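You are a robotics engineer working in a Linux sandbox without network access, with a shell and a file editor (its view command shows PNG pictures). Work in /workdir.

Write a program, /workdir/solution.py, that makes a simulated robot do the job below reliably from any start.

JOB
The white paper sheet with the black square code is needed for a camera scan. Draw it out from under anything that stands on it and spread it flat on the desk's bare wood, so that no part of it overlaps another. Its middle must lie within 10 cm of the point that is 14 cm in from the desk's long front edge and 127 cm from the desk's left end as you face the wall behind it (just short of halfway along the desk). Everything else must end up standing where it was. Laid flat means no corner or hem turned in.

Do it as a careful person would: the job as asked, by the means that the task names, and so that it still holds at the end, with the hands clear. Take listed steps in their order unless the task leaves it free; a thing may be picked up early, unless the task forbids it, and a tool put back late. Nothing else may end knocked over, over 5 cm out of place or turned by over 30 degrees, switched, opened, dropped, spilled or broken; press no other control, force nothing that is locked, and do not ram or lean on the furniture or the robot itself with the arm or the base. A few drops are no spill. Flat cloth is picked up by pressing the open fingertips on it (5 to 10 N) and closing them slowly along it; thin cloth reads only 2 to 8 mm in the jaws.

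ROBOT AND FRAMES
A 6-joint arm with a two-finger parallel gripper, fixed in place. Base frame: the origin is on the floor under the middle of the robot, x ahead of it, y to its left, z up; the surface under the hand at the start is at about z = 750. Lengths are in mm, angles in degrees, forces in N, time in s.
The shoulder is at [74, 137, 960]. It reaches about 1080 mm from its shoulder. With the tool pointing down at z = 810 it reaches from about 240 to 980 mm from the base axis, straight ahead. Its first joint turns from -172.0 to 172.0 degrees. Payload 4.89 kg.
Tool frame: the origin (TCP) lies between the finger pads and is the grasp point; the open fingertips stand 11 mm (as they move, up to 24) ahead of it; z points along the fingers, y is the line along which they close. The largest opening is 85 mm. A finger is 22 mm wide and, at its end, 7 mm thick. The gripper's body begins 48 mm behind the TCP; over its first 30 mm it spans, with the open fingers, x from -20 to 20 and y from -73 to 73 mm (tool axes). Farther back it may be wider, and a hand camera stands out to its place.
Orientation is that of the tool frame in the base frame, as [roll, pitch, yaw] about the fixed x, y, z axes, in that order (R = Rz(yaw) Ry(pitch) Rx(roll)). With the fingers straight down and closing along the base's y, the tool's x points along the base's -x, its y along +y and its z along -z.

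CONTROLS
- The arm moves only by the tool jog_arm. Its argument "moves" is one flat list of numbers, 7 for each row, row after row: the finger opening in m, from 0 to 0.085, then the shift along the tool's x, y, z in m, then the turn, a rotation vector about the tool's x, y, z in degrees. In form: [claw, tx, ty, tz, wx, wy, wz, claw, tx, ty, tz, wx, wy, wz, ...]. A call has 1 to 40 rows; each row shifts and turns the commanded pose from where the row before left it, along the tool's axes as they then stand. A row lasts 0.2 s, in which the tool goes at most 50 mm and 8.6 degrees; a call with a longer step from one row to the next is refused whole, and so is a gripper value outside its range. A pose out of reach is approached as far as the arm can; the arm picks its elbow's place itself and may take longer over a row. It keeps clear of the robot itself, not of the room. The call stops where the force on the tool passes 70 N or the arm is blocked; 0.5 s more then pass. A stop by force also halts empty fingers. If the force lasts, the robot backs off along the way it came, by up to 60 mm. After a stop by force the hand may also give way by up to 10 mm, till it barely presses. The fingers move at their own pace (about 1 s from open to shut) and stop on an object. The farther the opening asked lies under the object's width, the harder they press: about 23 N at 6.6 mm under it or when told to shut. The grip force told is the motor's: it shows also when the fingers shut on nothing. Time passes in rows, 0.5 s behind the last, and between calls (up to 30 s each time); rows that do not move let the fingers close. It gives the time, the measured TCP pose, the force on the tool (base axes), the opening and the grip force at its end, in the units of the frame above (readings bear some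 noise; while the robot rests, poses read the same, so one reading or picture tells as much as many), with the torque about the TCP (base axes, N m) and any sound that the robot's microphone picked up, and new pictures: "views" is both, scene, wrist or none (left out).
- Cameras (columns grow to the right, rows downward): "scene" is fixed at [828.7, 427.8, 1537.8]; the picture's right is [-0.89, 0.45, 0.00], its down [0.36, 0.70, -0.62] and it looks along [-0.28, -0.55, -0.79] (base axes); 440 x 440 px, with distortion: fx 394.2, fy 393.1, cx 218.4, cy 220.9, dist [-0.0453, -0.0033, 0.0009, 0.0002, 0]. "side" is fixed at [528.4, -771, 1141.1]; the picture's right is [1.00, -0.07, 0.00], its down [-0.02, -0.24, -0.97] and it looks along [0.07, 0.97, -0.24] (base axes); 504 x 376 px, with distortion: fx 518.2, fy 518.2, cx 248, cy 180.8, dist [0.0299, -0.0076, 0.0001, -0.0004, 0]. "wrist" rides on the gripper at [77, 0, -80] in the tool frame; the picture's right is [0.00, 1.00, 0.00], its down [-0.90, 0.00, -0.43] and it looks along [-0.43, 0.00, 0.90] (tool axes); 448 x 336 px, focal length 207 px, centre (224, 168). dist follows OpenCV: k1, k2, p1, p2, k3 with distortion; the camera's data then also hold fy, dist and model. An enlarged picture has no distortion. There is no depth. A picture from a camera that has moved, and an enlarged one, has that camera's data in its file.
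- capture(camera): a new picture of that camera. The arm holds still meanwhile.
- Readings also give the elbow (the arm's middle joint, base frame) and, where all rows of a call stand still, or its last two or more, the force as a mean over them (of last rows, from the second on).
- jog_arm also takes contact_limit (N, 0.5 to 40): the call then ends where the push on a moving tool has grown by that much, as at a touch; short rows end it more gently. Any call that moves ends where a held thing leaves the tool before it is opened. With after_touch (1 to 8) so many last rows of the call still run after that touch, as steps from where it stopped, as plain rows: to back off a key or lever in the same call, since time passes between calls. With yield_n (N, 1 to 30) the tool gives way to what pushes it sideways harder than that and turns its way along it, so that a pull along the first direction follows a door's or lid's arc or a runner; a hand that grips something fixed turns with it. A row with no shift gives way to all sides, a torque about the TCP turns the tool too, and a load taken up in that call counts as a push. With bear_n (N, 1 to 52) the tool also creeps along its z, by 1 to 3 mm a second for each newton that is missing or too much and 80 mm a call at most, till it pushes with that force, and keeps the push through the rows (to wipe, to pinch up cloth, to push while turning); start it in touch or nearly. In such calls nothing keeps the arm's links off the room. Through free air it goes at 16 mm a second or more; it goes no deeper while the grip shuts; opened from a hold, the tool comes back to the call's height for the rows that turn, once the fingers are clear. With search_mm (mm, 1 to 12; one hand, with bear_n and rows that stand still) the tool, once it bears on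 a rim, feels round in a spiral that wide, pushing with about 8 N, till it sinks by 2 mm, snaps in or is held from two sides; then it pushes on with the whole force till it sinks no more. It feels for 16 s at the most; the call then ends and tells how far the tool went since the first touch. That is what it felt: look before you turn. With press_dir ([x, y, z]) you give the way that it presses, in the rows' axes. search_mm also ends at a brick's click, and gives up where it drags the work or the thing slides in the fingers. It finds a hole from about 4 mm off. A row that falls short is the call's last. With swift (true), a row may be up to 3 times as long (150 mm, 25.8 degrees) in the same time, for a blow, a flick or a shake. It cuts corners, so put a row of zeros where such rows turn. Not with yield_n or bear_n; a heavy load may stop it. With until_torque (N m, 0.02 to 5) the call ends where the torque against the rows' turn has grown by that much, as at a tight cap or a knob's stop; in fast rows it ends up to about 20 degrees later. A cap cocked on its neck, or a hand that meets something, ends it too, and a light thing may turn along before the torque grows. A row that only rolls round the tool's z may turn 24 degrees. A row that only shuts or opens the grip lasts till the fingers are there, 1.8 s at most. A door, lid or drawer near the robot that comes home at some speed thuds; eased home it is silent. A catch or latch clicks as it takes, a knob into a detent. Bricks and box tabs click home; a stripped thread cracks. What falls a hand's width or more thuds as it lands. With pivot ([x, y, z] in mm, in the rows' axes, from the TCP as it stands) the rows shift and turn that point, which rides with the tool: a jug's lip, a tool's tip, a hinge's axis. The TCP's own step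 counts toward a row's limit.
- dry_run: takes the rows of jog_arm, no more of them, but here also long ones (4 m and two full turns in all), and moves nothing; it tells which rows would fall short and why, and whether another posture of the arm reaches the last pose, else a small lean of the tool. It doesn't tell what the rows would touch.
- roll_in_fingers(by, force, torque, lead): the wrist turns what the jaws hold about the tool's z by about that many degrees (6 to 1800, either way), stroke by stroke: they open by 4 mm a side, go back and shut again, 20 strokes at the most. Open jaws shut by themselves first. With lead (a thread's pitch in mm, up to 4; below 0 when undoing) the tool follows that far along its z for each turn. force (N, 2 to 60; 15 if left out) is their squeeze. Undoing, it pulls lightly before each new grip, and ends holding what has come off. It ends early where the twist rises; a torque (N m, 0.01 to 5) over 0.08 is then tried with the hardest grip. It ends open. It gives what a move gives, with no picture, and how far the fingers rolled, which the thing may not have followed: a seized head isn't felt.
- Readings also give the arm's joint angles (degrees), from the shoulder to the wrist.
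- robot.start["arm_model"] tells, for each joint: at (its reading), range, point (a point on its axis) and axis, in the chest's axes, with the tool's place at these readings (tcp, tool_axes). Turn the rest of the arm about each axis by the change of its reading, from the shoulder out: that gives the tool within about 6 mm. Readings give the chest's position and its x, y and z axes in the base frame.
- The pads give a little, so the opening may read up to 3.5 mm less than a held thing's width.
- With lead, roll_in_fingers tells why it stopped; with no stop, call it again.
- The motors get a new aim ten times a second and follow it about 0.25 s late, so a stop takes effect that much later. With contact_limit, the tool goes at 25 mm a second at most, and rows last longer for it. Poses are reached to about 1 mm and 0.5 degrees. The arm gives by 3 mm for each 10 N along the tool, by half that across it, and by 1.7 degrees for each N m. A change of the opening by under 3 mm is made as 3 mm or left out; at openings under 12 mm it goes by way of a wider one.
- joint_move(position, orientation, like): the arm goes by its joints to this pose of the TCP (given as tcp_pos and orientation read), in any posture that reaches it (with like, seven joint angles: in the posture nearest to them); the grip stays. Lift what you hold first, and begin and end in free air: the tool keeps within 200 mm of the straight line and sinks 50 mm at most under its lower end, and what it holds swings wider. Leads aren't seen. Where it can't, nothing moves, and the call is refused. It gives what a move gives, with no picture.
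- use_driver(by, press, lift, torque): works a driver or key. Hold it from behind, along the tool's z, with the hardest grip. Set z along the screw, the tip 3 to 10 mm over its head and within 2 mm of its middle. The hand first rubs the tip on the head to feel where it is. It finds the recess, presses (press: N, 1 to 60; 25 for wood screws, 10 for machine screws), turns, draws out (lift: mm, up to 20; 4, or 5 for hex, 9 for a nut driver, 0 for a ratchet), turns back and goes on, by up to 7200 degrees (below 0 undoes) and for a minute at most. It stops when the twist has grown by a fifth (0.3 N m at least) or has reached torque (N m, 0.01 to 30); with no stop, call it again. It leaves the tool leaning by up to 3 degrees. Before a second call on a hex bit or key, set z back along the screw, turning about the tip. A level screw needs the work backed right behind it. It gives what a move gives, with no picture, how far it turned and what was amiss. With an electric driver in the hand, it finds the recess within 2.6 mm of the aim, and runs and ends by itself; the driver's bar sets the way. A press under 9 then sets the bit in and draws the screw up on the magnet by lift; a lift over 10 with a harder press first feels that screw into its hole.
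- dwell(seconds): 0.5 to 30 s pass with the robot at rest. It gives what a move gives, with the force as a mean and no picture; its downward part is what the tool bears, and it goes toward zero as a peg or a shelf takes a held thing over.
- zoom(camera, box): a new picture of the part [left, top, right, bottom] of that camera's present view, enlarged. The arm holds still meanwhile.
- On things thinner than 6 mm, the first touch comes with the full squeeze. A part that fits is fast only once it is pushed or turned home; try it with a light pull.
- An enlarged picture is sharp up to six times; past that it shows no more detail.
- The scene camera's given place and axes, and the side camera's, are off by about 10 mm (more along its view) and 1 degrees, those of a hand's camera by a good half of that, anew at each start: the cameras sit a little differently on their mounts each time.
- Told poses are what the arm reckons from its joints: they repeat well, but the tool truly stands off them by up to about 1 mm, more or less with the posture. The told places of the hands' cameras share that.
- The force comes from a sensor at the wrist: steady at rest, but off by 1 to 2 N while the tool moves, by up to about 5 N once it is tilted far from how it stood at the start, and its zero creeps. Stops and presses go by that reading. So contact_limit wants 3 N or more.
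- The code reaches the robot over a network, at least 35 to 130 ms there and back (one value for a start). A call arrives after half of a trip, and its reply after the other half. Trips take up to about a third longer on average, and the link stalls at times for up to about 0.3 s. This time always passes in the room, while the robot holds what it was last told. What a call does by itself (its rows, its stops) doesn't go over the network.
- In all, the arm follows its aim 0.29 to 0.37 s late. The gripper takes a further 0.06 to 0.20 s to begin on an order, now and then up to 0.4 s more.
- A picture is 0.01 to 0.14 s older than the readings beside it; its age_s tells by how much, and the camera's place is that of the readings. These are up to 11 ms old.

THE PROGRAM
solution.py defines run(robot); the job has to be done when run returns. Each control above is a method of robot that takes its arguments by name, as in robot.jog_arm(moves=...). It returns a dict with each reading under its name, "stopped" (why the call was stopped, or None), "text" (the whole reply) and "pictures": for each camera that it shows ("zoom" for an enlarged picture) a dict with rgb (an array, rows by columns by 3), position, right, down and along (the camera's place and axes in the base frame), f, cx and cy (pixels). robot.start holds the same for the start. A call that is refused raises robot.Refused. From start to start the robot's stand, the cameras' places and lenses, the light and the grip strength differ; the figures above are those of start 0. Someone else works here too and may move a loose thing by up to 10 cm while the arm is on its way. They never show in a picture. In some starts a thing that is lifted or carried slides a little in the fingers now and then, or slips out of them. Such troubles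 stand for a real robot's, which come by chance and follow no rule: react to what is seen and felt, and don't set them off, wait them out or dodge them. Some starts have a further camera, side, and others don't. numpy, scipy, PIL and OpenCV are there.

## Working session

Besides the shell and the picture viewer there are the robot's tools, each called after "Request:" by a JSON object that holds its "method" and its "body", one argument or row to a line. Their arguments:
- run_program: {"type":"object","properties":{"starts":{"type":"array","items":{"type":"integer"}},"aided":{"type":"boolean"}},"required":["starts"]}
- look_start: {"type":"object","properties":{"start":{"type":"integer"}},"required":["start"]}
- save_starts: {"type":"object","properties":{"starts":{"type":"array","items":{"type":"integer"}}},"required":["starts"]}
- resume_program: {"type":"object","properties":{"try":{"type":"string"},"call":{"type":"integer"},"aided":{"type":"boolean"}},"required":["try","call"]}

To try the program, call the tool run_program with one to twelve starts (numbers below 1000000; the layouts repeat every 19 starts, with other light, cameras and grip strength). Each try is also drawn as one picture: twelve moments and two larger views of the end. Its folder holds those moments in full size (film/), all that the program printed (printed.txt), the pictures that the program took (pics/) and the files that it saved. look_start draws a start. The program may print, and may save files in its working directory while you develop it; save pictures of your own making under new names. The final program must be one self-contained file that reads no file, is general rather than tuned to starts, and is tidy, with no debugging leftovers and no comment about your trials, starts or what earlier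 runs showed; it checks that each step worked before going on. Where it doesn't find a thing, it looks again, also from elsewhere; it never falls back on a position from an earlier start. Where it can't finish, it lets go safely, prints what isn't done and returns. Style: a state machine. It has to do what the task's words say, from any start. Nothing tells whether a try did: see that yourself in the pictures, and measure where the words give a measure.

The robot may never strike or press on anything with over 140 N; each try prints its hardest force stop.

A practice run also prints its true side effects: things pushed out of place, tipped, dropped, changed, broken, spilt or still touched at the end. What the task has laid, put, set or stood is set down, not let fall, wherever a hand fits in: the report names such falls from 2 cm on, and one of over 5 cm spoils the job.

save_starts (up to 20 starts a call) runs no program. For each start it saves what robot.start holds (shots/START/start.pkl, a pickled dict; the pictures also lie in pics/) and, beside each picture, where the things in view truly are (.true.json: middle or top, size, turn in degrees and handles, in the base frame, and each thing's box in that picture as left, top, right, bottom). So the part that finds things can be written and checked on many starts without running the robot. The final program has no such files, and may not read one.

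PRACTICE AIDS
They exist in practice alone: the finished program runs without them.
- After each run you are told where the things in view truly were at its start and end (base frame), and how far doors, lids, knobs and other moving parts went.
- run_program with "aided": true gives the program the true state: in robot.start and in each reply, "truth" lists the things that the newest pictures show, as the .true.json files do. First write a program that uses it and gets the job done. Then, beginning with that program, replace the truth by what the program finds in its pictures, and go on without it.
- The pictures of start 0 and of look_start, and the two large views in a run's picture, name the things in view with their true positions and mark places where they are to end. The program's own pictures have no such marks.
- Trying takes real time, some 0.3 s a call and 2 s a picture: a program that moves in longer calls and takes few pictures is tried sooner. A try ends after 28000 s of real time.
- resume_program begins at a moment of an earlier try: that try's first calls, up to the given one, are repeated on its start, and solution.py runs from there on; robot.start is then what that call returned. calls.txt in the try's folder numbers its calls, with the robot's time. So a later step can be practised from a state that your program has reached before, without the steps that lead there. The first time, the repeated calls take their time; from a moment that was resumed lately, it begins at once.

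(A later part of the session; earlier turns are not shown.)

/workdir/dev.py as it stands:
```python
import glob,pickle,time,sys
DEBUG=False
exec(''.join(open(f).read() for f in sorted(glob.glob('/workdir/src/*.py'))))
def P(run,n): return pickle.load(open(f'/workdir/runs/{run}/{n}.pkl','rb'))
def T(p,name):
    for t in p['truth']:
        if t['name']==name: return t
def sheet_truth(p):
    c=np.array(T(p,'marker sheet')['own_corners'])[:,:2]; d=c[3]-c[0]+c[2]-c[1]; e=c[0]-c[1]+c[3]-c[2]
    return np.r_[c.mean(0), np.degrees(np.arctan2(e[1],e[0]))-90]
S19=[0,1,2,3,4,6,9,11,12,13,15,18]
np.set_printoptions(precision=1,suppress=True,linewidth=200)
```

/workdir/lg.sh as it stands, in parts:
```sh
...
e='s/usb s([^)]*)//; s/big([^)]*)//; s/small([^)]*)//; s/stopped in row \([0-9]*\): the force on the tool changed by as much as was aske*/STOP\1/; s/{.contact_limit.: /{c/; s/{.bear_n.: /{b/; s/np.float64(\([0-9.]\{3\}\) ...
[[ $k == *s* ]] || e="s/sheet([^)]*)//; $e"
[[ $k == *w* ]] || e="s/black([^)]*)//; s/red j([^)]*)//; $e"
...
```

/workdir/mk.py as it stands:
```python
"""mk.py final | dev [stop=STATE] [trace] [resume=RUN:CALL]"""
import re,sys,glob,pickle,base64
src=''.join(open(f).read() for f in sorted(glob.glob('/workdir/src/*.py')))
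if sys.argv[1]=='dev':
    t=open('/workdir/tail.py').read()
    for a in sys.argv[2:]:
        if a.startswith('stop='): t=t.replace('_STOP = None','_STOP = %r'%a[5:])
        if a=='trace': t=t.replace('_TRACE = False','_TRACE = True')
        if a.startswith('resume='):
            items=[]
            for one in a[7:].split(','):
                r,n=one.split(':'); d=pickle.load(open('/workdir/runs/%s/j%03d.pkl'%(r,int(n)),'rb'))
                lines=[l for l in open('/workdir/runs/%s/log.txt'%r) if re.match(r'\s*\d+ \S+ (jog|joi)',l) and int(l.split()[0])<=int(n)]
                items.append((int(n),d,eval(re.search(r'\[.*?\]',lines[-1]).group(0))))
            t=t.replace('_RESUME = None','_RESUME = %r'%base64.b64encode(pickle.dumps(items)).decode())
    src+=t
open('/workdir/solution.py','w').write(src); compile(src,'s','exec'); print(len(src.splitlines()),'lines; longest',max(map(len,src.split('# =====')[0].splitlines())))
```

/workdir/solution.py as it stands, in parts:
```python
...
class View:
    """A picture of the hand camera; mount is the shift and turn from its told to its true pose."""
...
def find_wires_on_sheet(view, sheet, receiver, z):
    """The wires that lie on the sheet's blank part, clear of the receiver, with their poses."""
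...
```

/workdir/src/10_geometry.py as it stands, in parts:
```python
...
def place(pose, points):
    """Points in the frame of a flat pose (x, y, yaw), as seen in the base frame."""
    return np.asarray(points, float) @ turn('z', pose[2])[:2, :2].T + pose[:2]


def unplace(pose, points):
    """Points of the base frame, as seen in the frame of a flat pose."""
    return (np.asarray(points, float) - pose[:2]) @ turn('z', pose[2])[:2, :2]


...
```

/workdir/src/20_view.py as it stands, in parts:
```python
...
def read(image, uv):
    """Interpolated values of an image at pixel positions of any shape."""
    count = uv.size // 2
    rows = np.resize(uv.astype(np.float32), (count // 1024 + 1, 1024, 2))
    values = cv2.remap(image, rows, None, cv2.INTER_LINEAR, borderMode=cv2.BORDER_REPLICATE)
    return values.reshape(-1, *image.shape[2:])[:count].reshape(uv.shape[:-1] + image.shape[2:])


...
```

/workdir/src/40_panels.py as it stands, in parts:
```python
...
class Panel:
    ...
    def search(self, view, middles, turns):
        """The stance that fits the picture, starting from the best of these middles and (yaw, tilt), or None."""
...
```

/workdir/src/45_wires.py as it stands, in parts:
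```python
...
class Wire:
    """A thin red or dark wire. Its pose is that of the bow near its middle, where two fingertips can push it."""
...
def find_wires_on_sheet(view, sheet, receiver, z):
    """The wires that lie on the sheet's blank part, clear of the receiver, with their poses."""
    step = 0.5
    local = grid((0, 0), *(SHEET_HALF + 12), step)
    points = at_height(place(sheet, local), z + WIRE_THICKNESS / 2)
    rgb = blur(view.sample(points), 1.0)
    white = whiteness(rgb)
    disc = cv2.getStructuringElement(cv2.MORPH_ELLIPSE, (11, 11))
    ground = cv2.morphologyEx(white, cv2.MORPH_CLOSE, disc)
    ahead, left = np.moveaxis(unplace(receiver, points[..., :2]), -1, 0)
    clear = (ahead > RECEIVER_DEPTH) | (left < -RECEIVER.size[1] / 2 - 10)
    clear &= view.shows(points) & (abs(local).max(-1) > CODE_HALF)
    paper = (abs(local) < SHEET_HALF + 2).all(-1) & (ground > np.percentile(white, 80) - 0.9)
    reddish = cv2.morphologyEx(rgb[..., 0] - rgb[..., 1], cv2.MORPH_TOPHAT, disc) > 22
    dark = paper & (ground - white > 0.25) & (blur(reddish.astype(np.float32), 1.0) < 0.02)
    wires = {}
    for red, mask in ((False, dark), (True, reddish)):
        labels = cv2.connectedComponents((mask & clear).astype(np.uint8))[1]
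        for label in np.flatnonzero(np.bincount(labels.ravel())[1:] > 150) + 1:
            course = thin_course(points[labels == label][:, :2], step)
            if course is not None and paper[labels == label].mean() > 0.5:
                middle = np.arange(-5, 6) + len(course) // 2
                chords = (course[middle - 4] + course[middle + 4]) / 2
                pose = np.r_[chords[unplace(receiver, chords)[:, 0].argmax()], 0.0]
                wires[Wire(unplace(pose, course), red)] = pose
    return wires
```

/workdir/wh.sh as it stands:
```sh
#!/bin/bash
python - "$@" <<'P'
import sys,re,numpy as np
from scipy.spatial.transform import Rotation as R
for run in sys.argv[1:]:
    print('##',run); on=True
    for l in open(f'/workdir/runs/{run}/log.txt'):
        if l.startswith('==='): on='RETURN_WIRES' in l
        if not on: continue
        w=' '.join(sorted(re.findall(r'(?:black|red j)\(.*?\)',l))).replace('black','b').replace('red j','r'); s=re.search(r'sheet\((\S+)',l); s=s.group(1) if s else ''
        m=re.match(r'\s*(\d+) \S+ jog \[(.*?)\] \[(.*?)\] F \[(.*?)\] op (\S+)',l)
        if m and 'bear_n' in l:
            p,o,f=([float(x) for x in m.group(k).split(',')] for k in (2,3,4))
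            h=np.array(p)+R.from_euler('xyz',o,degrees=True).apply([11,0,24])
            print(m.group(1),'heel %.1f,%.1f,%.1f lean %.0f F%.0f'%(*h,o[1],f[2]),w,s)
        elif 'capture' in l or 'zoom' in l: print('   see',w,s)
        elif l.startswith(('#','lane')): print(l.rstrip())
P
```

Request:
{"method": "run_program", "body": {
  "starts": [18386,241,32,44,45,46],
  "aided": true
}}

```text
start 18386: the program ran to its end; ended at 307 s after 180 calls; force stops 0; side effects: phone was pushed out of place; picture: runs/086_start18386/film.png
truly, at the start (base frame, mm): marker sheet middle [917.0, -37.0, 753.0], its own corners [[877.0, 140.0, 753.0], [763.0, -134.0, 753.0], [957.0, -215.0, 753.0], [1071.0, 60.0, 754.0]], 100% lying open; desk front strip top [600.0, -420.0, 750.0], turned -90.0 degrees; propeller nut middle [659.0, 297.0, 907.0], turned -90.0 degrees; aisle side heavy motor middle [659.0, 297.0, 860.0], turned to -0.0 degrees (shut 0.0, open 360.0); usb stick middle [844.0, 195.0, 758.0], turned -4.0 degrees
truly, at the end (base frame, mm): marker sheet middle [784.0, -33.0, 752.0], its own corners [[751.0, 146.0, 752.0], [626.0, -123.0, 750.0], [816.0, -212.0, 753.0], [942.0, 57.0, 753.0]], 100% lying open; desk front strip top [600.0, -420.0, 750.0], turned -90.0 degrees; inner whip aerial middle [838.0, 34.0, 875.0], turned to -0.2 degrees (shut 0.0, open 75.0); propeller nut middle [1034.0, -36.0, 911.0], turned -90.0 degrees; receiver power button middle [817.0, 12.0, 825.0], slid to -0.0 (shut 0.0, open 1.0); outer whip aerial middle [833.0, 110.0, 877.0], turned to -0.2 degrees (shut 0.0, open 75.0); receiver search button middle [813.0, 12.0, 811.0], slid to -0.0 (shut 0.0, open 1.0); inner heavy motor middle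 [1034.0, -36.0, 864.0], turned to 0.0 degrees (shut 0.0, open 360.0); lock nut middle [856.0, -206.0, 877.0], turned -90.0 degrees; aisle side propeller middle [850.0, -190.0, 870.0], turned -90.0 degrees; aisle side small motor middle [856.0, -206.0, 857.0], turned to 0.0 degrees (shut 0.0, open 360.0); video receiver middle [812.0, 74.0, 793.0], turned -86.0 degrees; inner small motor middle [1070.0, -82.0, 857.0], turned to 0.0 degrees (shut 0.0, open 360.0); receiver stand middle [852.0, 77.0, 770.0], turned to 58.0 degrees (shut 0.0, open 58.0); cream flight battery middle [983.0, -190.0, 881.0], turned -90.0 degrees; battery strap middle [1008.0, -233.0, 901.0], turned to -0.0 degrees (shut 0.0, open 150.0)
truly, parts that move: aisle side heavy motor turns from 0 (shut) to 360 (open) degrees: -0 at the start, -0 to -0 on the way, -0 at the end; aisle side small motor turns from 0 (shut) to 360 (open) degrees: 0 at the start, 0 to 0 on the way, 0 at the end; battery strap turns from 0 (shut) to 150 (open) degrees: -0 at the start, -0 to -0 on the way, -0 at the end; outer small motor turns from 0 (shut) to 360 (open) degrees: -0 at the start, -0 to -0 on the way, -0 at the end; inner whip aerial turns from 0 (shut) to 75 (open) degrees: -0 at the start, -0.2 to -0 on the way, -0.2 at the end; receiver power button slides from 0 (shut) to 1 (open) mm: -0 at the start, -0 to -0 on the way, -0 at the end; receiver search button slides from 0 (shut) to 1 (open) mm: -0 at the start, -0 to -0 on the way, -0 at the end; receiver band button slides from 0 (shut) to 1 (open) mm: -0 at the start, -0 to -0 on the way, -0 at the end
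The phone has slipped; taking a new hold.
Done: the sheet lies flat in its place and the other things are back where they were.

start 241: the program ran to its end; ended at 297 s after 164 calls; force stops 0; side effects: phone was pushed out of place; picture: runs/086_start241/film.png
truly, at the start (base frame, mm): marker sheet middle [917.0, -37.0, 753.0], its own corners [[877.0, 140.0, 753.0], [763.0, -134.0, 753.0], [957.0, -215.0, 753.0], [1071.0, 60.0, 754.0]], 100% lying open; desk front strip top [600.0, -420.0, 750.0], turned -90.0 degrees; propeller nut middle [659.0, 297.0, 907.0], turned -90.0 degrees; aisle side heavy motor middle [659.0, 297.0, 860.0], turned to -0.0 degrees (shut 0.0, open 360.0); usb stick middle [844.0, 195.0, 758.0], turned -4.0 degrees
truly, at the end (base frame, mm): marker sheet middle [780.0, -29.0, 753.0], its own corners [[749.0, 149.0, 754.0], [621.0, -117.0, 750.0], [810.0, -208.0, 753.0], [939.0, 59.0, 753.0]], 100% lying open; desk front strip top [600.0, -420.0, 750.0], turned -90.0 degrees; inner whip aerial middle [829.0, 36.0, 875.0], turned to -0.2 degrees (shut 0.0, open 75.0); outer whip aerial middle [833.0, 113.0, 877.0], turned to -0.2 degrees (shut 0.0, open 75.0); propeller nut middle [1034.0, -36.0, 911.0], turned -90.0 degrees; receiver power button middle [806.0, 17.0, 825.0], slid to -0.0 (shut 0.0, open 1.0); inner heavy motor middle [1034.0, -36.0, 864.0], turned to 0.0 degrees (shut 0.0, open 360.0); lock nut middle [856.0, -206.0, 877.0], turned -90.0 degrees; aisle side propeller middle [850.0, -190.0, 870.0], turned -90.0 degrees; video receiver middle [808.0, 79.0, 793.0], turned -92.0 degrees; aisle side small motor middle [856.0, -206.0, 857.0], turned to -0.0 degrees (shut 0.0, open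 360.0); receiver stand middle [848.0, 77.0, 770.0], turned to 58.0 degrees (shut 0.0, open 58.0); inner small motor middle [1071.0, -82.0, 857.0], turned to -0.0 degrees (shut 0.0, open 360.0); cream flight battery middle [983.0, -190.0, 881.0], turned -90.0 degrees; black jumper wire middle [1000.0, -22.0, 754.0]; red jumper wire middle [1001.0, -26.0, 754.0]
truly, parts that move: aisle side heavy motor turns from 0 (shut) to 360 (open) degrees: -0 at the start, -0 to -0 on the way, 0 at the end; aisle side small motor turns from 0 (shut) to 360 (open) degrees: 0 at the start, 0 to 0 on the way, -0 at the end; battery strap turns from 0 (shut) to 150 (open) degrees: -0 at the start, -0 to -0 on the way, -0 at the end; phone stand turns from 0 (shut) to 44 (open) degrees: 44 at the start, 43.8 to 44 on the way, 43.8 at the end; outer small motor turns from 0 (shut) to 360 (open) degrees: -0 at the start, -0 to -0 on the way, -0 at the end; inner whip aerial turns from 0 (shut) to 75 (open) degrees: -0 at the start, -0.2 to -0 on the way, -0.2 at the end; receiver power button slides from 0 (shut) to 1 (open) mm: -0 at the start, -0 to -0 on the way, -0 at the end; receiver search button slides from 0 (shut) to 1 (open) mm: -0 at the start, -0 to -0 on the way, -0 at the end
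Done: the sheet lies flat in its place and the other things are back where they were.

start 32: the program ran to its end; ended at 292 s after 166 calls; force stops 0; side effects: phone was pushed out of place; picture: runs/086_start32/film.png
truly, at the start (base frame, mm): marker sheet middle [917.0, -37.0, 753.0], its own corners [[877.0, 140.0, 753.0], [763.0, -134.0, 753.0], [957.0, -215.0, 753.0], [1071.0, 60.0, 754.0]], 100% lying open; desk front strip top [600.0, -420.0, 750.0], turned -90.0 degrees
truly, at the end (base frame, mm): marker sheet middle [781.0, -31.0, 752.0], its own corners [[753.0, 149.0, 750.0], [621.0, -117.0, 750.0], [809.0, -210.0, 753.0], [941.0, 56.0, 753.0]], 100% lying open; desk front strip top [600.0, -420.0, 750.0], turned -90.0 degrees; inner whip aerial middle [831.0, 34.0, 875.0], turned to -0.2 degrees (shut 0.0, open 75.0); propeller nut middle [1034.0, -36.0, 911.0], turned -90.0 degrees; inner heavy motor middle [1034.0, -36.0, 864.0], turned to 0.0 degrees (shut 0.0, open 360.0); outer whip aerial middle [835.0, 111.0, 877.0], turned to -0.2 degrees (shut 0.0, open 75.0); receiver power button middle [807.0, 15.0, 825.0], slid to -0.0 (shut 0.0, open 1.0); inner small motor middle [1071.0, -82.0, 857.0], turned to -0.0 degrees (shut 0.0, open 360.0); video receiver middle [810.0, 77.0, 793.0], turned -93.0 degrees; aisle side propeller middle [850.0, -190.0, 870.0], turned -90.0 degrees; receiver stand middle [850.0, 75.0, 770.0], turned to 58.0 degrees (shut 0.0, open 58.0); aisle side small motor middle [856.0, -206.0, 857.0], turned to -0.0 degrees (shut 0.0, open 360.0); black jumper wire middle [1001.0, -25.0, 755.0]; red jumper wire middle [1002.0, -31.0, 754.0]; cream flight battery middle [984.0, -190.0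, 881.0], turned -90.0 degrees; desk mat middle [983.0, -128.0, 751.0], turned -88.0 degrees
truly, parts that move: aisle side small motor turns from 0 (shut) to 360 (open) degrees: 0 at the start, 0 to 0 on the way, -0 at the end; battery strap turns from 0 (shut) to 150 (open) degrees: -0 at the start, -0 to -0 on the way, -0 at the end; inner whip aerial turns from 0 (shut) to 75 (open) degrees: -0 at the start, -0.2 to -0 on the way, -0.2 at the end; phone stand turns from 0 (shut) to 44 (open) degrees: 44 at the start, 43.8 to 44 on the way, 43.8 at the end; outer small motor turns from 0 (shut) to 360 (open) degrees: -0 at the start, -0 to -0 on the way, -0 at the end; receiver power button slides from 0 (shut) to 1 (open) mm: -0 at the start, -0 to -0 on the way, -0 at the end; receiver search button slides from 0 (shut) to 1 (open) mm: -0 at the start, -0 to -0 on the way, -0 at the end; receiver band button slides from 0 (shut) to 1 (open) mm: -0 at the start, -0 to -0 on the way, -0 at the end
Done: the sheet lies flat in its place and the other things are back where they were.

start 44: the program ran to its end; ended at 284 s after 157 calls; force stops 0; side effects: phone was pushed out of place; picture: runs/086_start44/film.png
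truly, at the start (base frame, mm): marker sheet middle [917.0, 63.0, 753.0], its own corners [[877.0, 240.0, 753.0], [763.0, -34.0, 753.0], [957.0, -115.0, 753.0], [1071.0, 159.0, 754.0]], 100% lying open; desk front strip top [600.0, -320.0, 750.0], turned -90.0 degrees; propeller nut middle [659.0, 397.0, 907.0], turned -90.0 degrees; aisle side heavy motor middle [659.0, 397.0, 860.0], turned to -0.0 degrees (shut 0.0, open 360.0); lock nut middle [857.0, -106.0, 877.0], turned -90.0 degrees; aisle side propeller middle [851.0, -90.0, 870.0], turned -90.0 degrees; aisle side small motor middle [857.0, -106.0, 857.0], turned to 0.0 degrees (shut 0.0, open 360.0)
truly, at the end (base frame, mm): marker sheet middle [785.0, 69.0, 752.0], its own corners [[753.0, 248.0, 751.0], [627.0, -21.0, 750.0], [818.0, -109.0, 753.0], [943.0, 160.0, 753.0]], 100% lying open; desk front strip top [600.0, -320.0, 750.0], turned -90.0 degrees; inner whip aerial middle [833.0, 136.0, 875.0], turned to -0.2 degrees (shut 0.0, open 75.0); propeller nut middle [1034.0, 64.0, 911.0], turned -90.0 degrees; outer whip aerial middle [836.0, 212.0, 877.0], turned to -0.2 degrees (shut 0.0, open 75.0); receiver power button middle [811.0, 116.0, 825.0], slid to -0.0 (shut 0.0, open 1.0); receiver search button middle [806.0, 116.0, 811.0], slid to -0.0 (shut 0.0, open 1.0); inner heavy motor middle [1034.0, 64.0, 864.0], turned to -0.0 degrees (shut 0.0, open 360.0); lock nut middle [856.0, -106.0, 877.0], turned -90.0 degrees; aisle side propeller middle [850.0, -90.0, 870.0], turned -90.0 degrees; aisle side small motor middle [856.0, -106.0, 857.0], turned to -0.0 degrees (shut 0.0, open 360.0); video receiver middle [812.0, 178.0, 793.0], turned -91.0 degrees; inner small motor middle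 [1071.0, 18.0, 857.0], turned to 0.0 degrees (shut 0.0, open 360.0); receiver stand middle [851.0, 177.0, 770.0], turned to 58.0 degrees (shut 0.0, open 58.0); cream flight battery middle [984.0, -91.0, 881.0], turned -90.0 degrees; battery strap middle [1008.0, -134.0, 901.0], turned to -0.0 degrees (shut 0.0, open 150.0)
truly, parts that move: aisle side heavy motor turns from 0 (shut) to 360 (open) degrees: -0 at the start, -0 to -0 on the way, -0 at the end; aisle side small motor turns from 0 (shut) to 360 (open) degrees: 0 at the start, 0 to 0 on the way, -0 at the end; battery strap turns from 0 (shut) to 150 (open) degrees: -0 at the start, -0 to -0 on the way, -0 at the end; outer small motor turns from 0 (shut) to 360 (open) degrees: -0 at the start, -0 to -0 on the way, -0 at the end; phone stand turns from 0 (shut) to 44 (open) degrees: 44 at the start, 43.8 to 44 on the way, 43.8 at the end; inner whip aerial turns from 0 (shut) to 75 (open) degrees: -0 at the start, -0.2 to -0 on the way, -0.2 at the end; receiver power button slides from 0 (shut) to 1 (open) mm: -0 at the start, -0 to -0 on the way, -0 at the end; receiver search button slides from 0 (shut) to 1 (open) mm: -0 at the start, -0 to -0 on the way, -0 at the end
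Done: the sheet lies flat in its place and the other things are back where they were.

start 45: the program ran to its end; ended at 277 s after 164 calls; force stops 0; side effects: phone was pushed out of place; picture: runs/086_start45/film.png
truly, at the start (base frame, mm): marker sheet middle [917.0, -37.0, 753.0], its own corners [[877.0, 140.0, 753.0], [763.0, -134.0, 753.0], [957.0, -215.0, 753.0], [1071.0, 59.0, 754.0]], 100% lying open; desk front strip top [600.0, -420.0, 750.0], turned -90.0 degrees; propeller nut middle [659.0, 297.0, 907.0], turned -90.0 degrees; aisle side heavy motor middle [659.0, 297.0, 860.0], turned to -0.0 degrees (shut 0.0, open 360.0); usb stick middle [844.0, 194.0, 758.0], turned -4.0 degrees
truly, at the end (base frame, mm): marker sheet middle [784.0, -34.0, 752.0], its own corners [[755.0, 145.0, 753.0], [625.0, -121.0, 750.0], [813.0, -214.0, 753.0], [944.0, 53.0, 753.0]], 100% lying open; desk front strip top [600.0, -420.0, 750.0], turned -90.0 degrees; inner whip aerial middle [834.0, 31.0, 875.0], turned to -0.2 degrees (shut 0.0, open 75.0); propeller nut middle [1034.0, -36.0, 911.0], turned -90.0 degrees; outer whip aerial middle [838.0, 108.0, 877.0], turned to -0.2 degrees (shut 0.0, open 75.0); receiver power button middle [811.0, 12.0, 825.0], slid to -0.0 (shut 0.0, open 1.0); receiver search button middle [806.0, 12.0, 811.0], slid to -0.0 (shut 0.0, open 1.0); inner heavy motor middle [1034.0, -36.0, 864.0], turned to 0.0 degrees (shut 0.0, open 360.0); receiver band button middle [802.0, 12.0, 798.0], slid to -0.0 (shut 0.0, open 1.0); lock nut middle [856.0, -206.0, 877.0], turned -90.0 degrees; aisle side propeller middle [850.0, -190.0, 870.0], turned -90.0 degrees; aisle side small motor middle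 [856.0, -206.0, 857.0], turned to -0.0 degrees (shut 0.0, open 360.0); video receiver middle [813.0, 74.0, 793.0], turned -93.0 degrees; inner small motor middle [1071.0, -82.0, 857.0], turned to 0.0 degrees (shut 0.0, open 360.0); receiver stand middle [852.0, 72.0, 770.0], turned to 58.0 degrees (shut 0.0, open 58.0); cream flight battery middle [984.0, -191.0, 881.0], turned -90.0 degrees
truly, parts that move: aisle side heavy motor turns from 0 (shut) to 360 (open) degrees: -0 at the start, -0 to -0 on the way, 0 at the end; aisle side small motor turns from 0 (shut) to 360 (open) degrees: 0 at the start, 0 to 0 on the way, -0 at the end; battery strap turns from 0 (shut) to 150 (open) degrees: -0 at the start, -0 to -0 on the way, -0 at the end; outer small motor turns from 0 (shut) to 360 (open) degrees: -0 at the start, -0 to -0 on the way, -0 at the end; phone stand turns from 0 (shut) to 44 (open) degrees: 44 at the start, 43.8 to 44 on the way, 43.8 at the end; inner whip aerial turns from 0 (shut) to 75 (open) degrees: -0 at the start, -0.2 to -0 on the way, -0.2 at the end; receiver power button slides from 0 (shut) to 1 (open) mm: -0 at the start, -0 to -0 on the way, -0 at the end; receiver search button slides from 0 (shut) to 1 (open) mm: -0 at the start, -0 to -0 on the way, -0 at the end
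Done: the sheet lies flat in its place and the other things are back where they were.

start 46: the program ran to its end; ended at 300 s after 166 calls; force stops 0; side effects: phone was pushed out of place; picture: runs/086_start46/film.png
truly, at the start (base frame, mm): marker sheet middle [917.0, 13.0, 753.0], its own corners [[877.0, 190.0, 753.0], [763.0, -84.0, 753.0], [957.0, -165.0, 753.0], [1071.0, 110.0, 754.0]], 100% lying open; desk front strip top [600.0, -370.0, 750.0], turned -90.0 degrees
truly, at the end (base frame, mm): marker sheet middle [784.0, 19.0, 752.0], its own corners [[752.0, 199.0, 753.0], [625.0, -70.0, 750.0], [815.0, -160.0, 753.0], [942.0, 109.0, 753.0]], 100% lying open; inner whip aerial middle [832.0, 85.0, 875.0], turned to -0.2 degrees (shut 0.0, open 75.0); propeller nut middle [1034.0, 14.0, 911.0], turned -90.0 degrees; outer whip aerial middle [835.0, 162.0, 877.0], turned to -0.2 degrees (shut 0.0, open 75.0); inner heavy motor middle [1034.0, 14.0, 864.0], turned to 0.0 degrees (shut 0.0, open 360.0); lock nut middle [856.0, -156.0, 877.0], turned -90.0 degrees; aisle side propeller middle [850.0, -140.0, 870.0], turned -90.0 degrees; aisle side small motor middle [856.0, -156.0, 857.0], turned to 0.0 degrees (shut 0.0, open 360.0); video receiver middle [810.0, 128.0, 793.0], turned -92.0 degrees; receiver stand middle [850.0, 127.0, 770.0], turned to 58.0 degrees (shut 0.0, open 58.0); inner small motor middle [1071.0, -32.0, 857.0], turned to -0.0 degrees (shut 0.0, open 360.0); cream flight battery middle [983.0, -140.0, 881.0], turned -90.0 degrees; battery strap middle [1008.0, -183.0, 901.0], turned to -0.0 degrees (shut 0.0, open 150.0); black jumper wire middle [1003.0, 25.0, 754.0]; red jumper wire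 middle [1006.0, 23.0, 754.0]; desk mat middle [983.0, -78.0, 751.0], turned -88.0 degrees
truly, parts that move: aisle side small motor turns from 0 (shut) to 360 (open) degrees: 0 at the start, 0 to 0 on the way, 0 at the end; battery strap turns from 0 (shut) to 150 (open) degrees: -0 at the start, -0 to -0 on the way, -0 at the end; inner whip aerial turns from 0 (shut) to 75 (open) degrees: -0 at the start, -0.2 to -0 on the way, -0.2 at the end; phone stand turns from 0 (shut) to 44 (open) degrees: 44 at the start, 43.7 to 44 on the way, 43.8 at the end; outer small motor turns from 0 (shut) to 360 (open) degrees: -0 at the start, -0 to -0 on the way, -0 at the end; receiver power button slides from 0 (shut) to 1 (open) mm: -0 at the start, -0 to -0 on the way, -0 at the end; receiver search button slides from 0 (shut) to 1 (open) mm: -0 at the start, -0 to -0 on the way, -0 at the end; receiver band button slides from 0 (shut) to 1 (open) mm: -0 at the start, -0 to -0 on the way, -0 at the end
Setback in drawing the sheet out: it found no way there; nothing moved.
Done: the sheet lies flat in its place and the other things are back where they were.
```

```bash
cd /workdir && python mk.py final; python wp.py $(cd runs; ls -d 086_*); for r in runs/086_*; do echo $r $(grep "wire . True" $r/log.txt | awk '{print $2 ($NF=="None" ? "-" : "+")}' | tr '\n' ' ') $(./wh.sh $(basename $r) | grep "heel" | tail -1 | cut -d' ' -f7-); done
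```

```text
1263 lines; longest 113
start18386 zero -0.3 | wire-heel land 1 0 -2 -2 end 0 -0 -4 -4 | dy 6 F 2 3 2 5 | final 922 a-9 mat 5
start241 zero 0.9 | wire-heel land -2 -1 -2 -1 -1 end -1 -2 -5 -3 -2 | dy 9 F 3 5 3 5 4 | final 930 a-13 mat 7
start32 zero 1.0 | wire-heel land -0 -0 -4 -2 -2 end -1 -1 -7 -3 -3 | dy 11 F 5 5 4 4 5 | final 922 a-16 mat 5
start44 zero 0.3 | wire-heel land -0 -1 -3 -2 end -2 -2 -5 -4 | dy 1 F 4 4 3 4 | final 924 a-3 mat 4
start45 zero 0.8 | wire-heel land -1 -1 -3 -2 1 end -1 -2 -6 -3 -1 | dy 5 F 3 4 5 4 3 | final 930 a-9 mat 7
start46 zero 0.2 | wire-heel land 1 -1 -2 -1 -1 end 0 -1 -4 -2 -2 | dy 4 F 3 4 4 5 3 | final 925 a-11 mat 5
runs/086_start18386 d+ r+ d+ r+ d- r+ d+ r+ b(1005,-25,754 a-12 top754) r(1007,-27,754 a-14 top755) 784,-33,-25.0
runs/086_start241 d+ r+ d+ r+ d- r+ d- r+ d- r+ b(1000,-22,754 a-18 top755) r(1001,-26,754 a-20 top756) 780,-29,-25.7
runs/086_start32 d+ r+ d+ r+ d- r+ d- r+ d- r+ b(1001,-25,755 a-21 top756) r(1002,-31,754 a-28 top756) 781,-30,-26.4
runs/086_start44 d+ r+ d+ r+ d- r+ d+ r+ b(1007,75,754 a3 top755) r(1009,74,754 a1 top754) 785,70,-25.0
runs/086_start45 d+ r+ d+ r+ d- r+ d- r+ d- r+ b(1003,-27,754 a-12 top754) r(1006,-31,754 a-15 top755) 784,-34,-26.1
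runs/086_start46 d+ r+ d+ r+ d- r+ d- r+ d+ r+ b(1004,25,754 a-7 top754) r(1006,23,754 a-9 top754) 784,20,-25.3
```

```bash
cd /workdir && cat > wc.py <<'P'
import sys,re,glob,pickle,numpy as np
for run in sys.argv[1:]:
    log=open(f'runs/{run}/log.txt').read()
    n=int(re.search(r'=== call (\d+) RETURN_WIRES',log)[1]); d=pickle.load(open(f'runs/{run}/j{n:03d}.pkl','rb'))
    pre=log[:log.index(f'=== call {n} RETURN_WIRES')]
    b=[float(x) for x in re.findall(r'black\((\S+?),(\S+?),',pre)[-1]]; b0=[float(x) for x in re.findall(r'black\((\S+?),(\S+?),',pre)[0]]
    r=[float(x) for x in re.findall(r'red j\((\S+?),(\S+?),',pre)[-1]]
    out=[]
    for (c,red),t,nm in zip(sorted(d['wires'],key=lambda w:w[1]),(b,r),('dark wire','red wire')):
        p=d['seen'][nm]; out.append('pose %4.1f mean %4.1f ends %3.0f %3.0f'%(p[1]-t[1],p[1]+c[:,1].mean()-t[1],p[1]+c[:,1].min()-t[1],p[1]+c[:,1].max()-t[1]))
    last=re.findall(r'black\(\S+ a(\S+)',log[:log.index('FREE_SHEET\n')] if 'FREE_SHEET\n' in log else log)[-1]
    print(run[2:].ljust(13),*out,'| home %4.1f drawn %2.0f yaw %s'%(d['home']['dark wire'][1]-b0[1],b[1]-b0[1],last))
P
python wc.py $(cd runs; ls -d 067_* 068_* 085_* 086_*); grep -o "^ *[0-9]* .*video([^)]*)" runs/086_start18386/log.txt | sed -E 's/^ *([0-9]+) .*video/\1 /' | awk '{k=$2$3; if (k!=p) printf "%s %s %s; ", $1,$2,$3; p=k}'; grep "===" runs/086_start18386/log.txt | tr '\n' ' '
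```

```text
7_start26     pose  7.1 mean -0.1 ends -52  55 pose  5.3 mean -2.0 ends -57  56 | home  7.6 drawn  1 yaw -12
7_start27     pose  6.2 mean  0.5 ends -49  54 pose  6.0 mean  0.1 ends -53  57 | home  6.9 drawn  1 yaw -7
7_start28     pose  5.5 mean -1.2 ends -52  54 pose  5.8 mean -2.5 ends -58  57 | home  6.7 drawn -1 yaw -13
7_start29     pose  6.5 mean -0.7 ends -52  55 pose 10.0 mean -0.5 ends -55  58 | home  5.0 drawn  0 yaw -11
7_start30     pose  6.1 mean -0.9 ends -52  54 pose  6.1 mean -1.2 ends -56  57 | home  5.8 drawn  1 yaw -6
7_start31     pose  5.9 mean -1.4 ends -53  54 pose  8.6 mean -0.3 ends -54  56 | home  5.5 drawn  4 yaw 2
8_start32     pose  7.0 mean -0.1 ends -52  55 pose  4.7 mean  0.3 ends -55  58 | home  6.7 drawn  1 yaw -7
8_start33     pose  5.7 mean -0.0 ends -50  54 pose  8.5 mean -0.3 ends -54  56 | home  6.2 drawn  1 yaw -8
8_start34     pose  8.6 mean  1.5 ends -50  57 pose  7.4 mean  0.2 ends -55  58 | home  7.7 drawn -1 yaw -13
8_start35     pose  4.1 mean -3.1 ends -55  52 pose  4.6 mean -2.8 ends -58  55 | home  3.6 drawn  2 yaw -5
8_start36     pose  7.9 mean  1.1 ends -50  56 pose  4.1 mean  0.2 ends -54  58 | home  8.3 drawn -2 yaw -13
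8_start37     pose  7.7 mean  0.5 ends -51  56 pose  8.1 mean  0.7 ends -54  59 | home  7.6 drawn  1 yaw -8
5_start18386  pose  7.0 mean -0.3 ends -52  55 pose  9.4 mean  0.5 ends -53  57 | home  6.2 drawn  0 yaw -10
5_start241    pose  7.2 mean -0.1 ends -52  55 pose  6.0 mean  0.3 ends -53  57 | home  6.3 drawn  2 yaw 8
5_start30     pose  6.5 mean -0.9 ends -53  54 pose  5.5 mean -0.4 ends -54  56 | home  4.8 drawn  2 yaw -2
5_start35     pose  5.3 mean -1.9 ends -53  53 pose  7.7 mean -2.7 ends -58  55 | home  4.5 drawn  0 yaw -10
5_start42     pose  7.8 mean  0.7 ends -51  56 pose  7.2 mean  0.0 ends -55  58 | home  6.8 drawn  0 yaw -12
5_start43     pose  6.3 mean -0.8 ends -52  55 pose  9.6 mean -0.7 ends -55  58 | home  7.1 drawn  3 yaw -5
6_start18386  pose  6.2 mean -1.0 ends -53  54 pose  9.3 mean  0.5 ends -53  57 | home  5.8 drawn  0 yaw -12
6_start241    pose  9.2 mean  0.7 ends -49  54 pose  9.8 mean -0.5 ends -55  58 | home 10.9 drawn  2 yaw -17
6_start32     pose  9.8 mean -0.1 ends -51  55 pose 10.3 mean  0.2 ends -54  58 | home  9.7 drawn  0 yaw -22
6_start44     pose  3.4 mean -2.2 ends -52  52 pose  4.8 mean -2.6 ends -57  55 | home  3.2 drawn  3 yaw 3
6_start45     pose  5.5 mean -1.6 ends -53  54 pose  8.9 mean -1.3 ends -56  57 | home  6.5 drawn -2 yaw -11
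6_start46     pose  6.5 mean -0.7 ends -52  54 pose  5.6 mean -0.2 ends -54  57 | home  5.6 drawn  1 yaw -7
9 (938,72,793 y1; 57 (941,70,793 y7; 59 (941,71,793 y6; 97 (941,70,793 y6; 98 (927,70,793 y7; 99 (892,72,793 y7; 100 (878,79,793 y13; 101 (851,81,793 y14; 102 (829,79,793 y13; 106 (824,78,793 y12; 111 (811,74,793 y4; 127 (812,74,793 y4; === call 0 FIND_SHEET === call 2 CALIBRATE === call 15 MEASURE_DESK === call 19 NOTE_PLACES === call 27 PARK_PHONE === call 50 PARK_PHONE === call 85 PARK_PHONE === call 87 DRAW_SHEET === call 104 DRAW_SHEET === call 113 DRAW_SHEET === call 115 FIND_WIRES === call 119 RETURN_WIRES === call 156 RETURN_WIRES === call 178 RETURN_WIRES === call 180 FREE_SHEET 
```

```bash
cd /workdir && sed -n '/=== call 27 /,/=== call 85 /p' runs/086_start18386/log.txt | sed -E 's/sheet\([^)]*\)//; s/(black|red j|usb s|big|small)\([^)]*\)//g; s/\{[^}]*\}//; s/  +/ /g; s/\.0\b//g' | cut -c1-175 | sed -n 8,52p
```

```text
 34 55.1 jog [814.3, -71.5, 831.6] [179, -78.2, -1.4] F [-3.5, 3.3, -0.2] op 85.1 0.2 
 35 zoom phone(930,-76,828 y-3 t77) video(938,72,793 y1 t73) 
 36 61.5 jog [926.8, -75.7, 807.2] [-179.4, -77.9, -3] F [-3.4, 3.5, 0.2] op 85.1 0.1 phone(930,-76,828 y-3 t77) video(938,72,793 y1 t73)
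 37 63.1 jog [926.8, -75.7, 807.3] [-179.5, -77.9, -2.9] F [-3.9, 3.6, 0.5] op 72 40.2 
 38 capture phone(930,-76,828 y-3 t77) video(938,72,793 y1 t73)
 held True [930.6 -76.6 826.9 -2.4 76.7] seat [20. 0.7 -0.4] -1.2
 39 64.6 jog [931.7, -76.5, 816.4] [-179.9, -80.2, -2.5] F [-3.1, 2.8, -1.5] op 72 40.7 phone(934,-77,837 y-3 t79) video(938,72,793 y1 t73)
 40 capture phone(934,-77,838 y-3 t79) video(938,72,793 y1 t73)
 held True [934.9 -77.1 836.3 -2.4 79. ] seat [20.2 0.4 -0.2] -1.2
 41 66.2 jog [926.7, -66.2, 816.5] [-179.9, -80.2, -2.5] F [-2.7, 3.6, -2.3] op 72 41.2 phone(929,-66,838 y-3 t79) video(938,72,793 y1 t73)
 42 capture phone(929,-66,838 y-3 t79) video(938,72,793 y1 t73)
 held True [930.1 -66.8 836.1 -2.4 79. ] seat [19.9 0.5 0. ] -1.2
 43 67.9 jog [926.6, -50.4, 817.3] [179.9, -80.2, -2.4] F [-3.4, 2.8, -1.1] op 72.4 41.3 phone(932,-51,829 y-7 t77) video(938,72,793 y1 t73)
 44 capture phone(932,-51,829 y-7 t77) video(938,72,793 y1 t73)
 held True [932.1 -51.5 826.9 -2.5 76.6] seat [10.4 0.8 3.8] -3.6
 45 69.5 jog [926.5, -50.2, 823.8] [180, -84.5, -2.5] F [-3.1, 4, -1.9] op 72.4 40.8 phone(931,-50,836 y-7 t81) video(938,72,793 y1 t73)
 46 71.3 jog [927.4, -50.2, 817.4] [-179.4, -84.5, -3] F [-3.4, 3.4, 0.6] op 72.4 40.9 stopped in row 6: the force on the tool changed by as much as was aske phone(932,-50,829
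 47 capture phone(932,-50,829 y-7 t81) video(938,72,793 y1 t73)
 held True [932.1 -51.1 827.8 -2.4 80.9] seat [10.8 0.7 3.7] -3.6
 48 72.9 jog [927.4, -50.2, 817.4] [-179.3, -84.5, -3.1] F [-3.2, 3.5, 0.2] op 85.1 0 
 49 74.8 jog [848.3, -46.9, 824.6] [-179.4, -84.5, -3.1] F [-2.8, 3.4, -0.3] op 85.1 0 
 50 76.5 jog [738.3, -42.2, 878.5] [179.6, -78.4, -2.1] F [-3.2, 2.9, -0.7] op 85.1 0 
 -> PARK_PHONE 
=== call 50 PARK_PHONE
 51 77.5 jog [737.7, -43, 879] [179.4, -77.7, -1.9] F [-2.8, 3.5, -0.3] op 85.1 0.1 
 52 zoom phone(936,-52,828 y-10 t77) video(938,72,793 y1 t73) 
 53 79.6 jog [741.4, -18.7, 877.7] [-178.5, -78, -11.5] F [-3.5, 3.7, -0.7] op 85.1 0.1 
 54 zoom phone(936,-52,828 y-10 t77) video(938,72,793 y1 t73) 
 55 82.3 jog [820.9, -33.2, 831.5] [179.4, -77.8, -9.6] F [-4, 3.5, -0.4] op 85.1 0.1 
 56 zoom phone(936,-52,828 y-10 t77) video(938,72,793 y1 t73) 
 57 88.8 jog [931.4, -52.4, 808.6] [178.6, -78, -7.9] F [-4, 3.1, -0.3] op 85.1 0 phone(936,-52,828 y-10 t77) video(941,70,793 y7 t73)
 58 90.4 jog [931.2, -52.4, 808.7] [178.4, -78.1, -7.7] F [-4.1, 2.8, 0.2] op 72 41.2 
 59 capture phone(936,-53,828 y-10 t77) video(941,71,793 y6 t73)
 held True [936.2 -53.9 826.8 -9.3 76.6] seat [18.8 0.8 1.4] -1.5
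 60 92 jog [937, -51.7, 817.3] [-178.9, -80.5, -10.4] F [-3.6, 3.7, -1.6] op 72 40.8 phone(941,-53,837 y-10 t79) video(941,71,793 y6 t73)
 61 capture phone(941,-53,837 y-10 t79) video(941,71,793 y6 t73)
 held True [941.4 -53.2 835.6 -9.3 78.7] seat [18.8 0.7 1.5] -1.8
 62 93.7 jog [925.3, -52, 819] [178.9, -80.8, -1.8] F [-3.1, 3.6, -2] op 72 40.8 phone(929,-52,839 y-3 t79) video(941,71,793 y6 t73)
 63 capture phone(929,-52,839 y-3 t79) video(941,71,793 y6 t73)
 held True [929.5 -53. 837.2 -2.9 79.3] seat [18.6 0.8 1.3] -1.5
 64 94.9 jog [925.6, -50.5, 817.4] [178.9, -80.8, -1.3] F [-3.4, 3.4, -2.3] op 72 40.6 phone(929,-51,837 y-3 t79) video(941,71,793 y6 t73)
 65 capture phone(929,-51,837 y-3 t79) video(941,71,793 y6 t73)
 held True [929.8 -51.4 836. -2.4 79.3] seat [19. 0.7 1.2] -1.5
 66 98.8 jog [852.9, -50, 818.4] [-179.1, -80.4, -3.3] F [-3.2, 4.1, -1.9] op 72 41.5 phone(857,-51,838 y-3 t79) video(941,71,793 y6 t73) 
 67 capture phone(857,-51,838 y-3 t79) video(941,71,793 y6 t73) 
```

```bash
cd /workdir && python - <<'P'
s=open('src/45_wires.py').read()
old=s[s.index("                middle = np.arange(-5, 6)"):s.index("                wires[Wire(")]
new='''                track, middle = unplace(receiver, course), np.arange(-5, 6) + len(course) // 2
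                bow = (track[middle - 4, 0] + track[middle + 4, 0]).max() / 2
                pose = np.r_[place(receiver, (bow, track[:, 1].mean() + BOW_ASIDE)), 0.0]
'''
s=s.replace(old,new); open('src/45_wires.py','w').write(s)
P
grep -n "WIRE_THICKNESS" src/00_head.py; sed -n 1,45p src/00_head.py | cut -c1-125
```

```text
26:WIRE_THICKNESS = 1.5
"""Draws the code sheet out from under the things on it and lays it flat on the desk's bare wood.

The phone is lifted aside. The sheet is then towed to the edge of the mat by the pressing fingertips, with
the receiver and the wires riding on it. These are slid back to where they were, the sheet is slid to
its place and the phone is stood back. Lengths are in mm, angles in degrees, forces in N; a flat pose
is (x, y, yaw), and offsets are (ahead, left, up) for someone who faces the desk.
"""
from collections import Counter
from enum import Enum

import cv2
import numpy as np
from scipy.interpolate import CubicHermiteSpline
from scipy.optimize import least_squares
from scipy.spatial.transform import Rotation

# The job
GOAL_FROM_FRONT = 140.0
GOAL_FROM_LEFT = 1270.0
EDGE_MARGIN = 20.0                    # the sheet is laid this much further from the desk's edge

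# The things
TABLE_HEIGHT = 750.0
SHEET_HALF = np.array([105.0, 148.5])
CODE_HALF = 45.0
WIRE_THICKNESS = 1.5
RECEIVER_DEPTH = 58.0                 # from its middle to the foot of its stand
RECEIVER_FEET = np.r_[np.linspace((-12, -70), (-12, 70), 15), np.linspace((58, -25), (58, 25), 6)]

# The gripper; its points are given in the tool frame
OPEN, FORK, PHONE_GRIP, RAKE, COMB, NARROW, SHUT = 85.0, 70.0, 60.0, 30.0, 20.0, 14.0, 0.0
SPREAD = 3.5                          # a little over the least change of the opening that the jaws make
TIP = np.array([0.0, 0.0, 24.0])      # middle of the fingertips when they are nearly shut
HEEL = np.array([11.0, 0.0, 24.0])    # their edge that touches the ground when the hand leans
TOE = np.array([-11.0, 0.0, 17.5])    # their opposite edge when they are spread to a fork
```

```bash
cd /workdir && sed -i 's/^WIRE_THICKNESS = 1.5$/WIRE_THICKNESS = 1.5\nBOW_ASIDE = 5.0                       # a wire'"'"'s bow lies this far left of its middle/' src/00_head.py && python mk.py final && rm -rf old/src_087 && cp -r src old/src_087 && python - <<'P'
from dev import *
import re
for run in ['086_start32','086_start241','086_start44','085_start35','068_start34']:
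    log=open(f'runs/{run}/log.txt').read()
    n=int(re.search(r'=== call (\d+) RETURN_WIRES',log)[1]); d=P(run,f'j{n:03d}'); p=P(run,f'v{n:03d}')
    w=find_wires_on_sheet(View(p,d['mount']),d['seen']['sheet'],d['seen']['receiver'],d['z'])
    print(run,[(k.name,v[:2]-T(p,'red jumper wire' if k.red else 'black jumper wire')['centre'][:2],v[:2]-d['seen'][k.name][:2]) for k,v in w.items()])
P
python -m pyflakes solution.py 2>&1 | head
```

```text
1264 lines; longest 113
086_start32 [('dark wire', array([9.1, 4.3]), array([-0.3, -5.4])), ('red wire', array([9.1, 4.7]), array([-0.3, -5.6]))]
086_start241 [('dark wire', array([11.3,  5.3]), array([-0.2, -4. ])), ('red wire', array([10.9,  4.1]), array([-0.3, -5.6]))]
python3.13: No module named pyflakesTraceback (most recent call last):
  File "<stdin>", line 7, in <module>
TypeError: 'NoneType' object is not subscriptable
```

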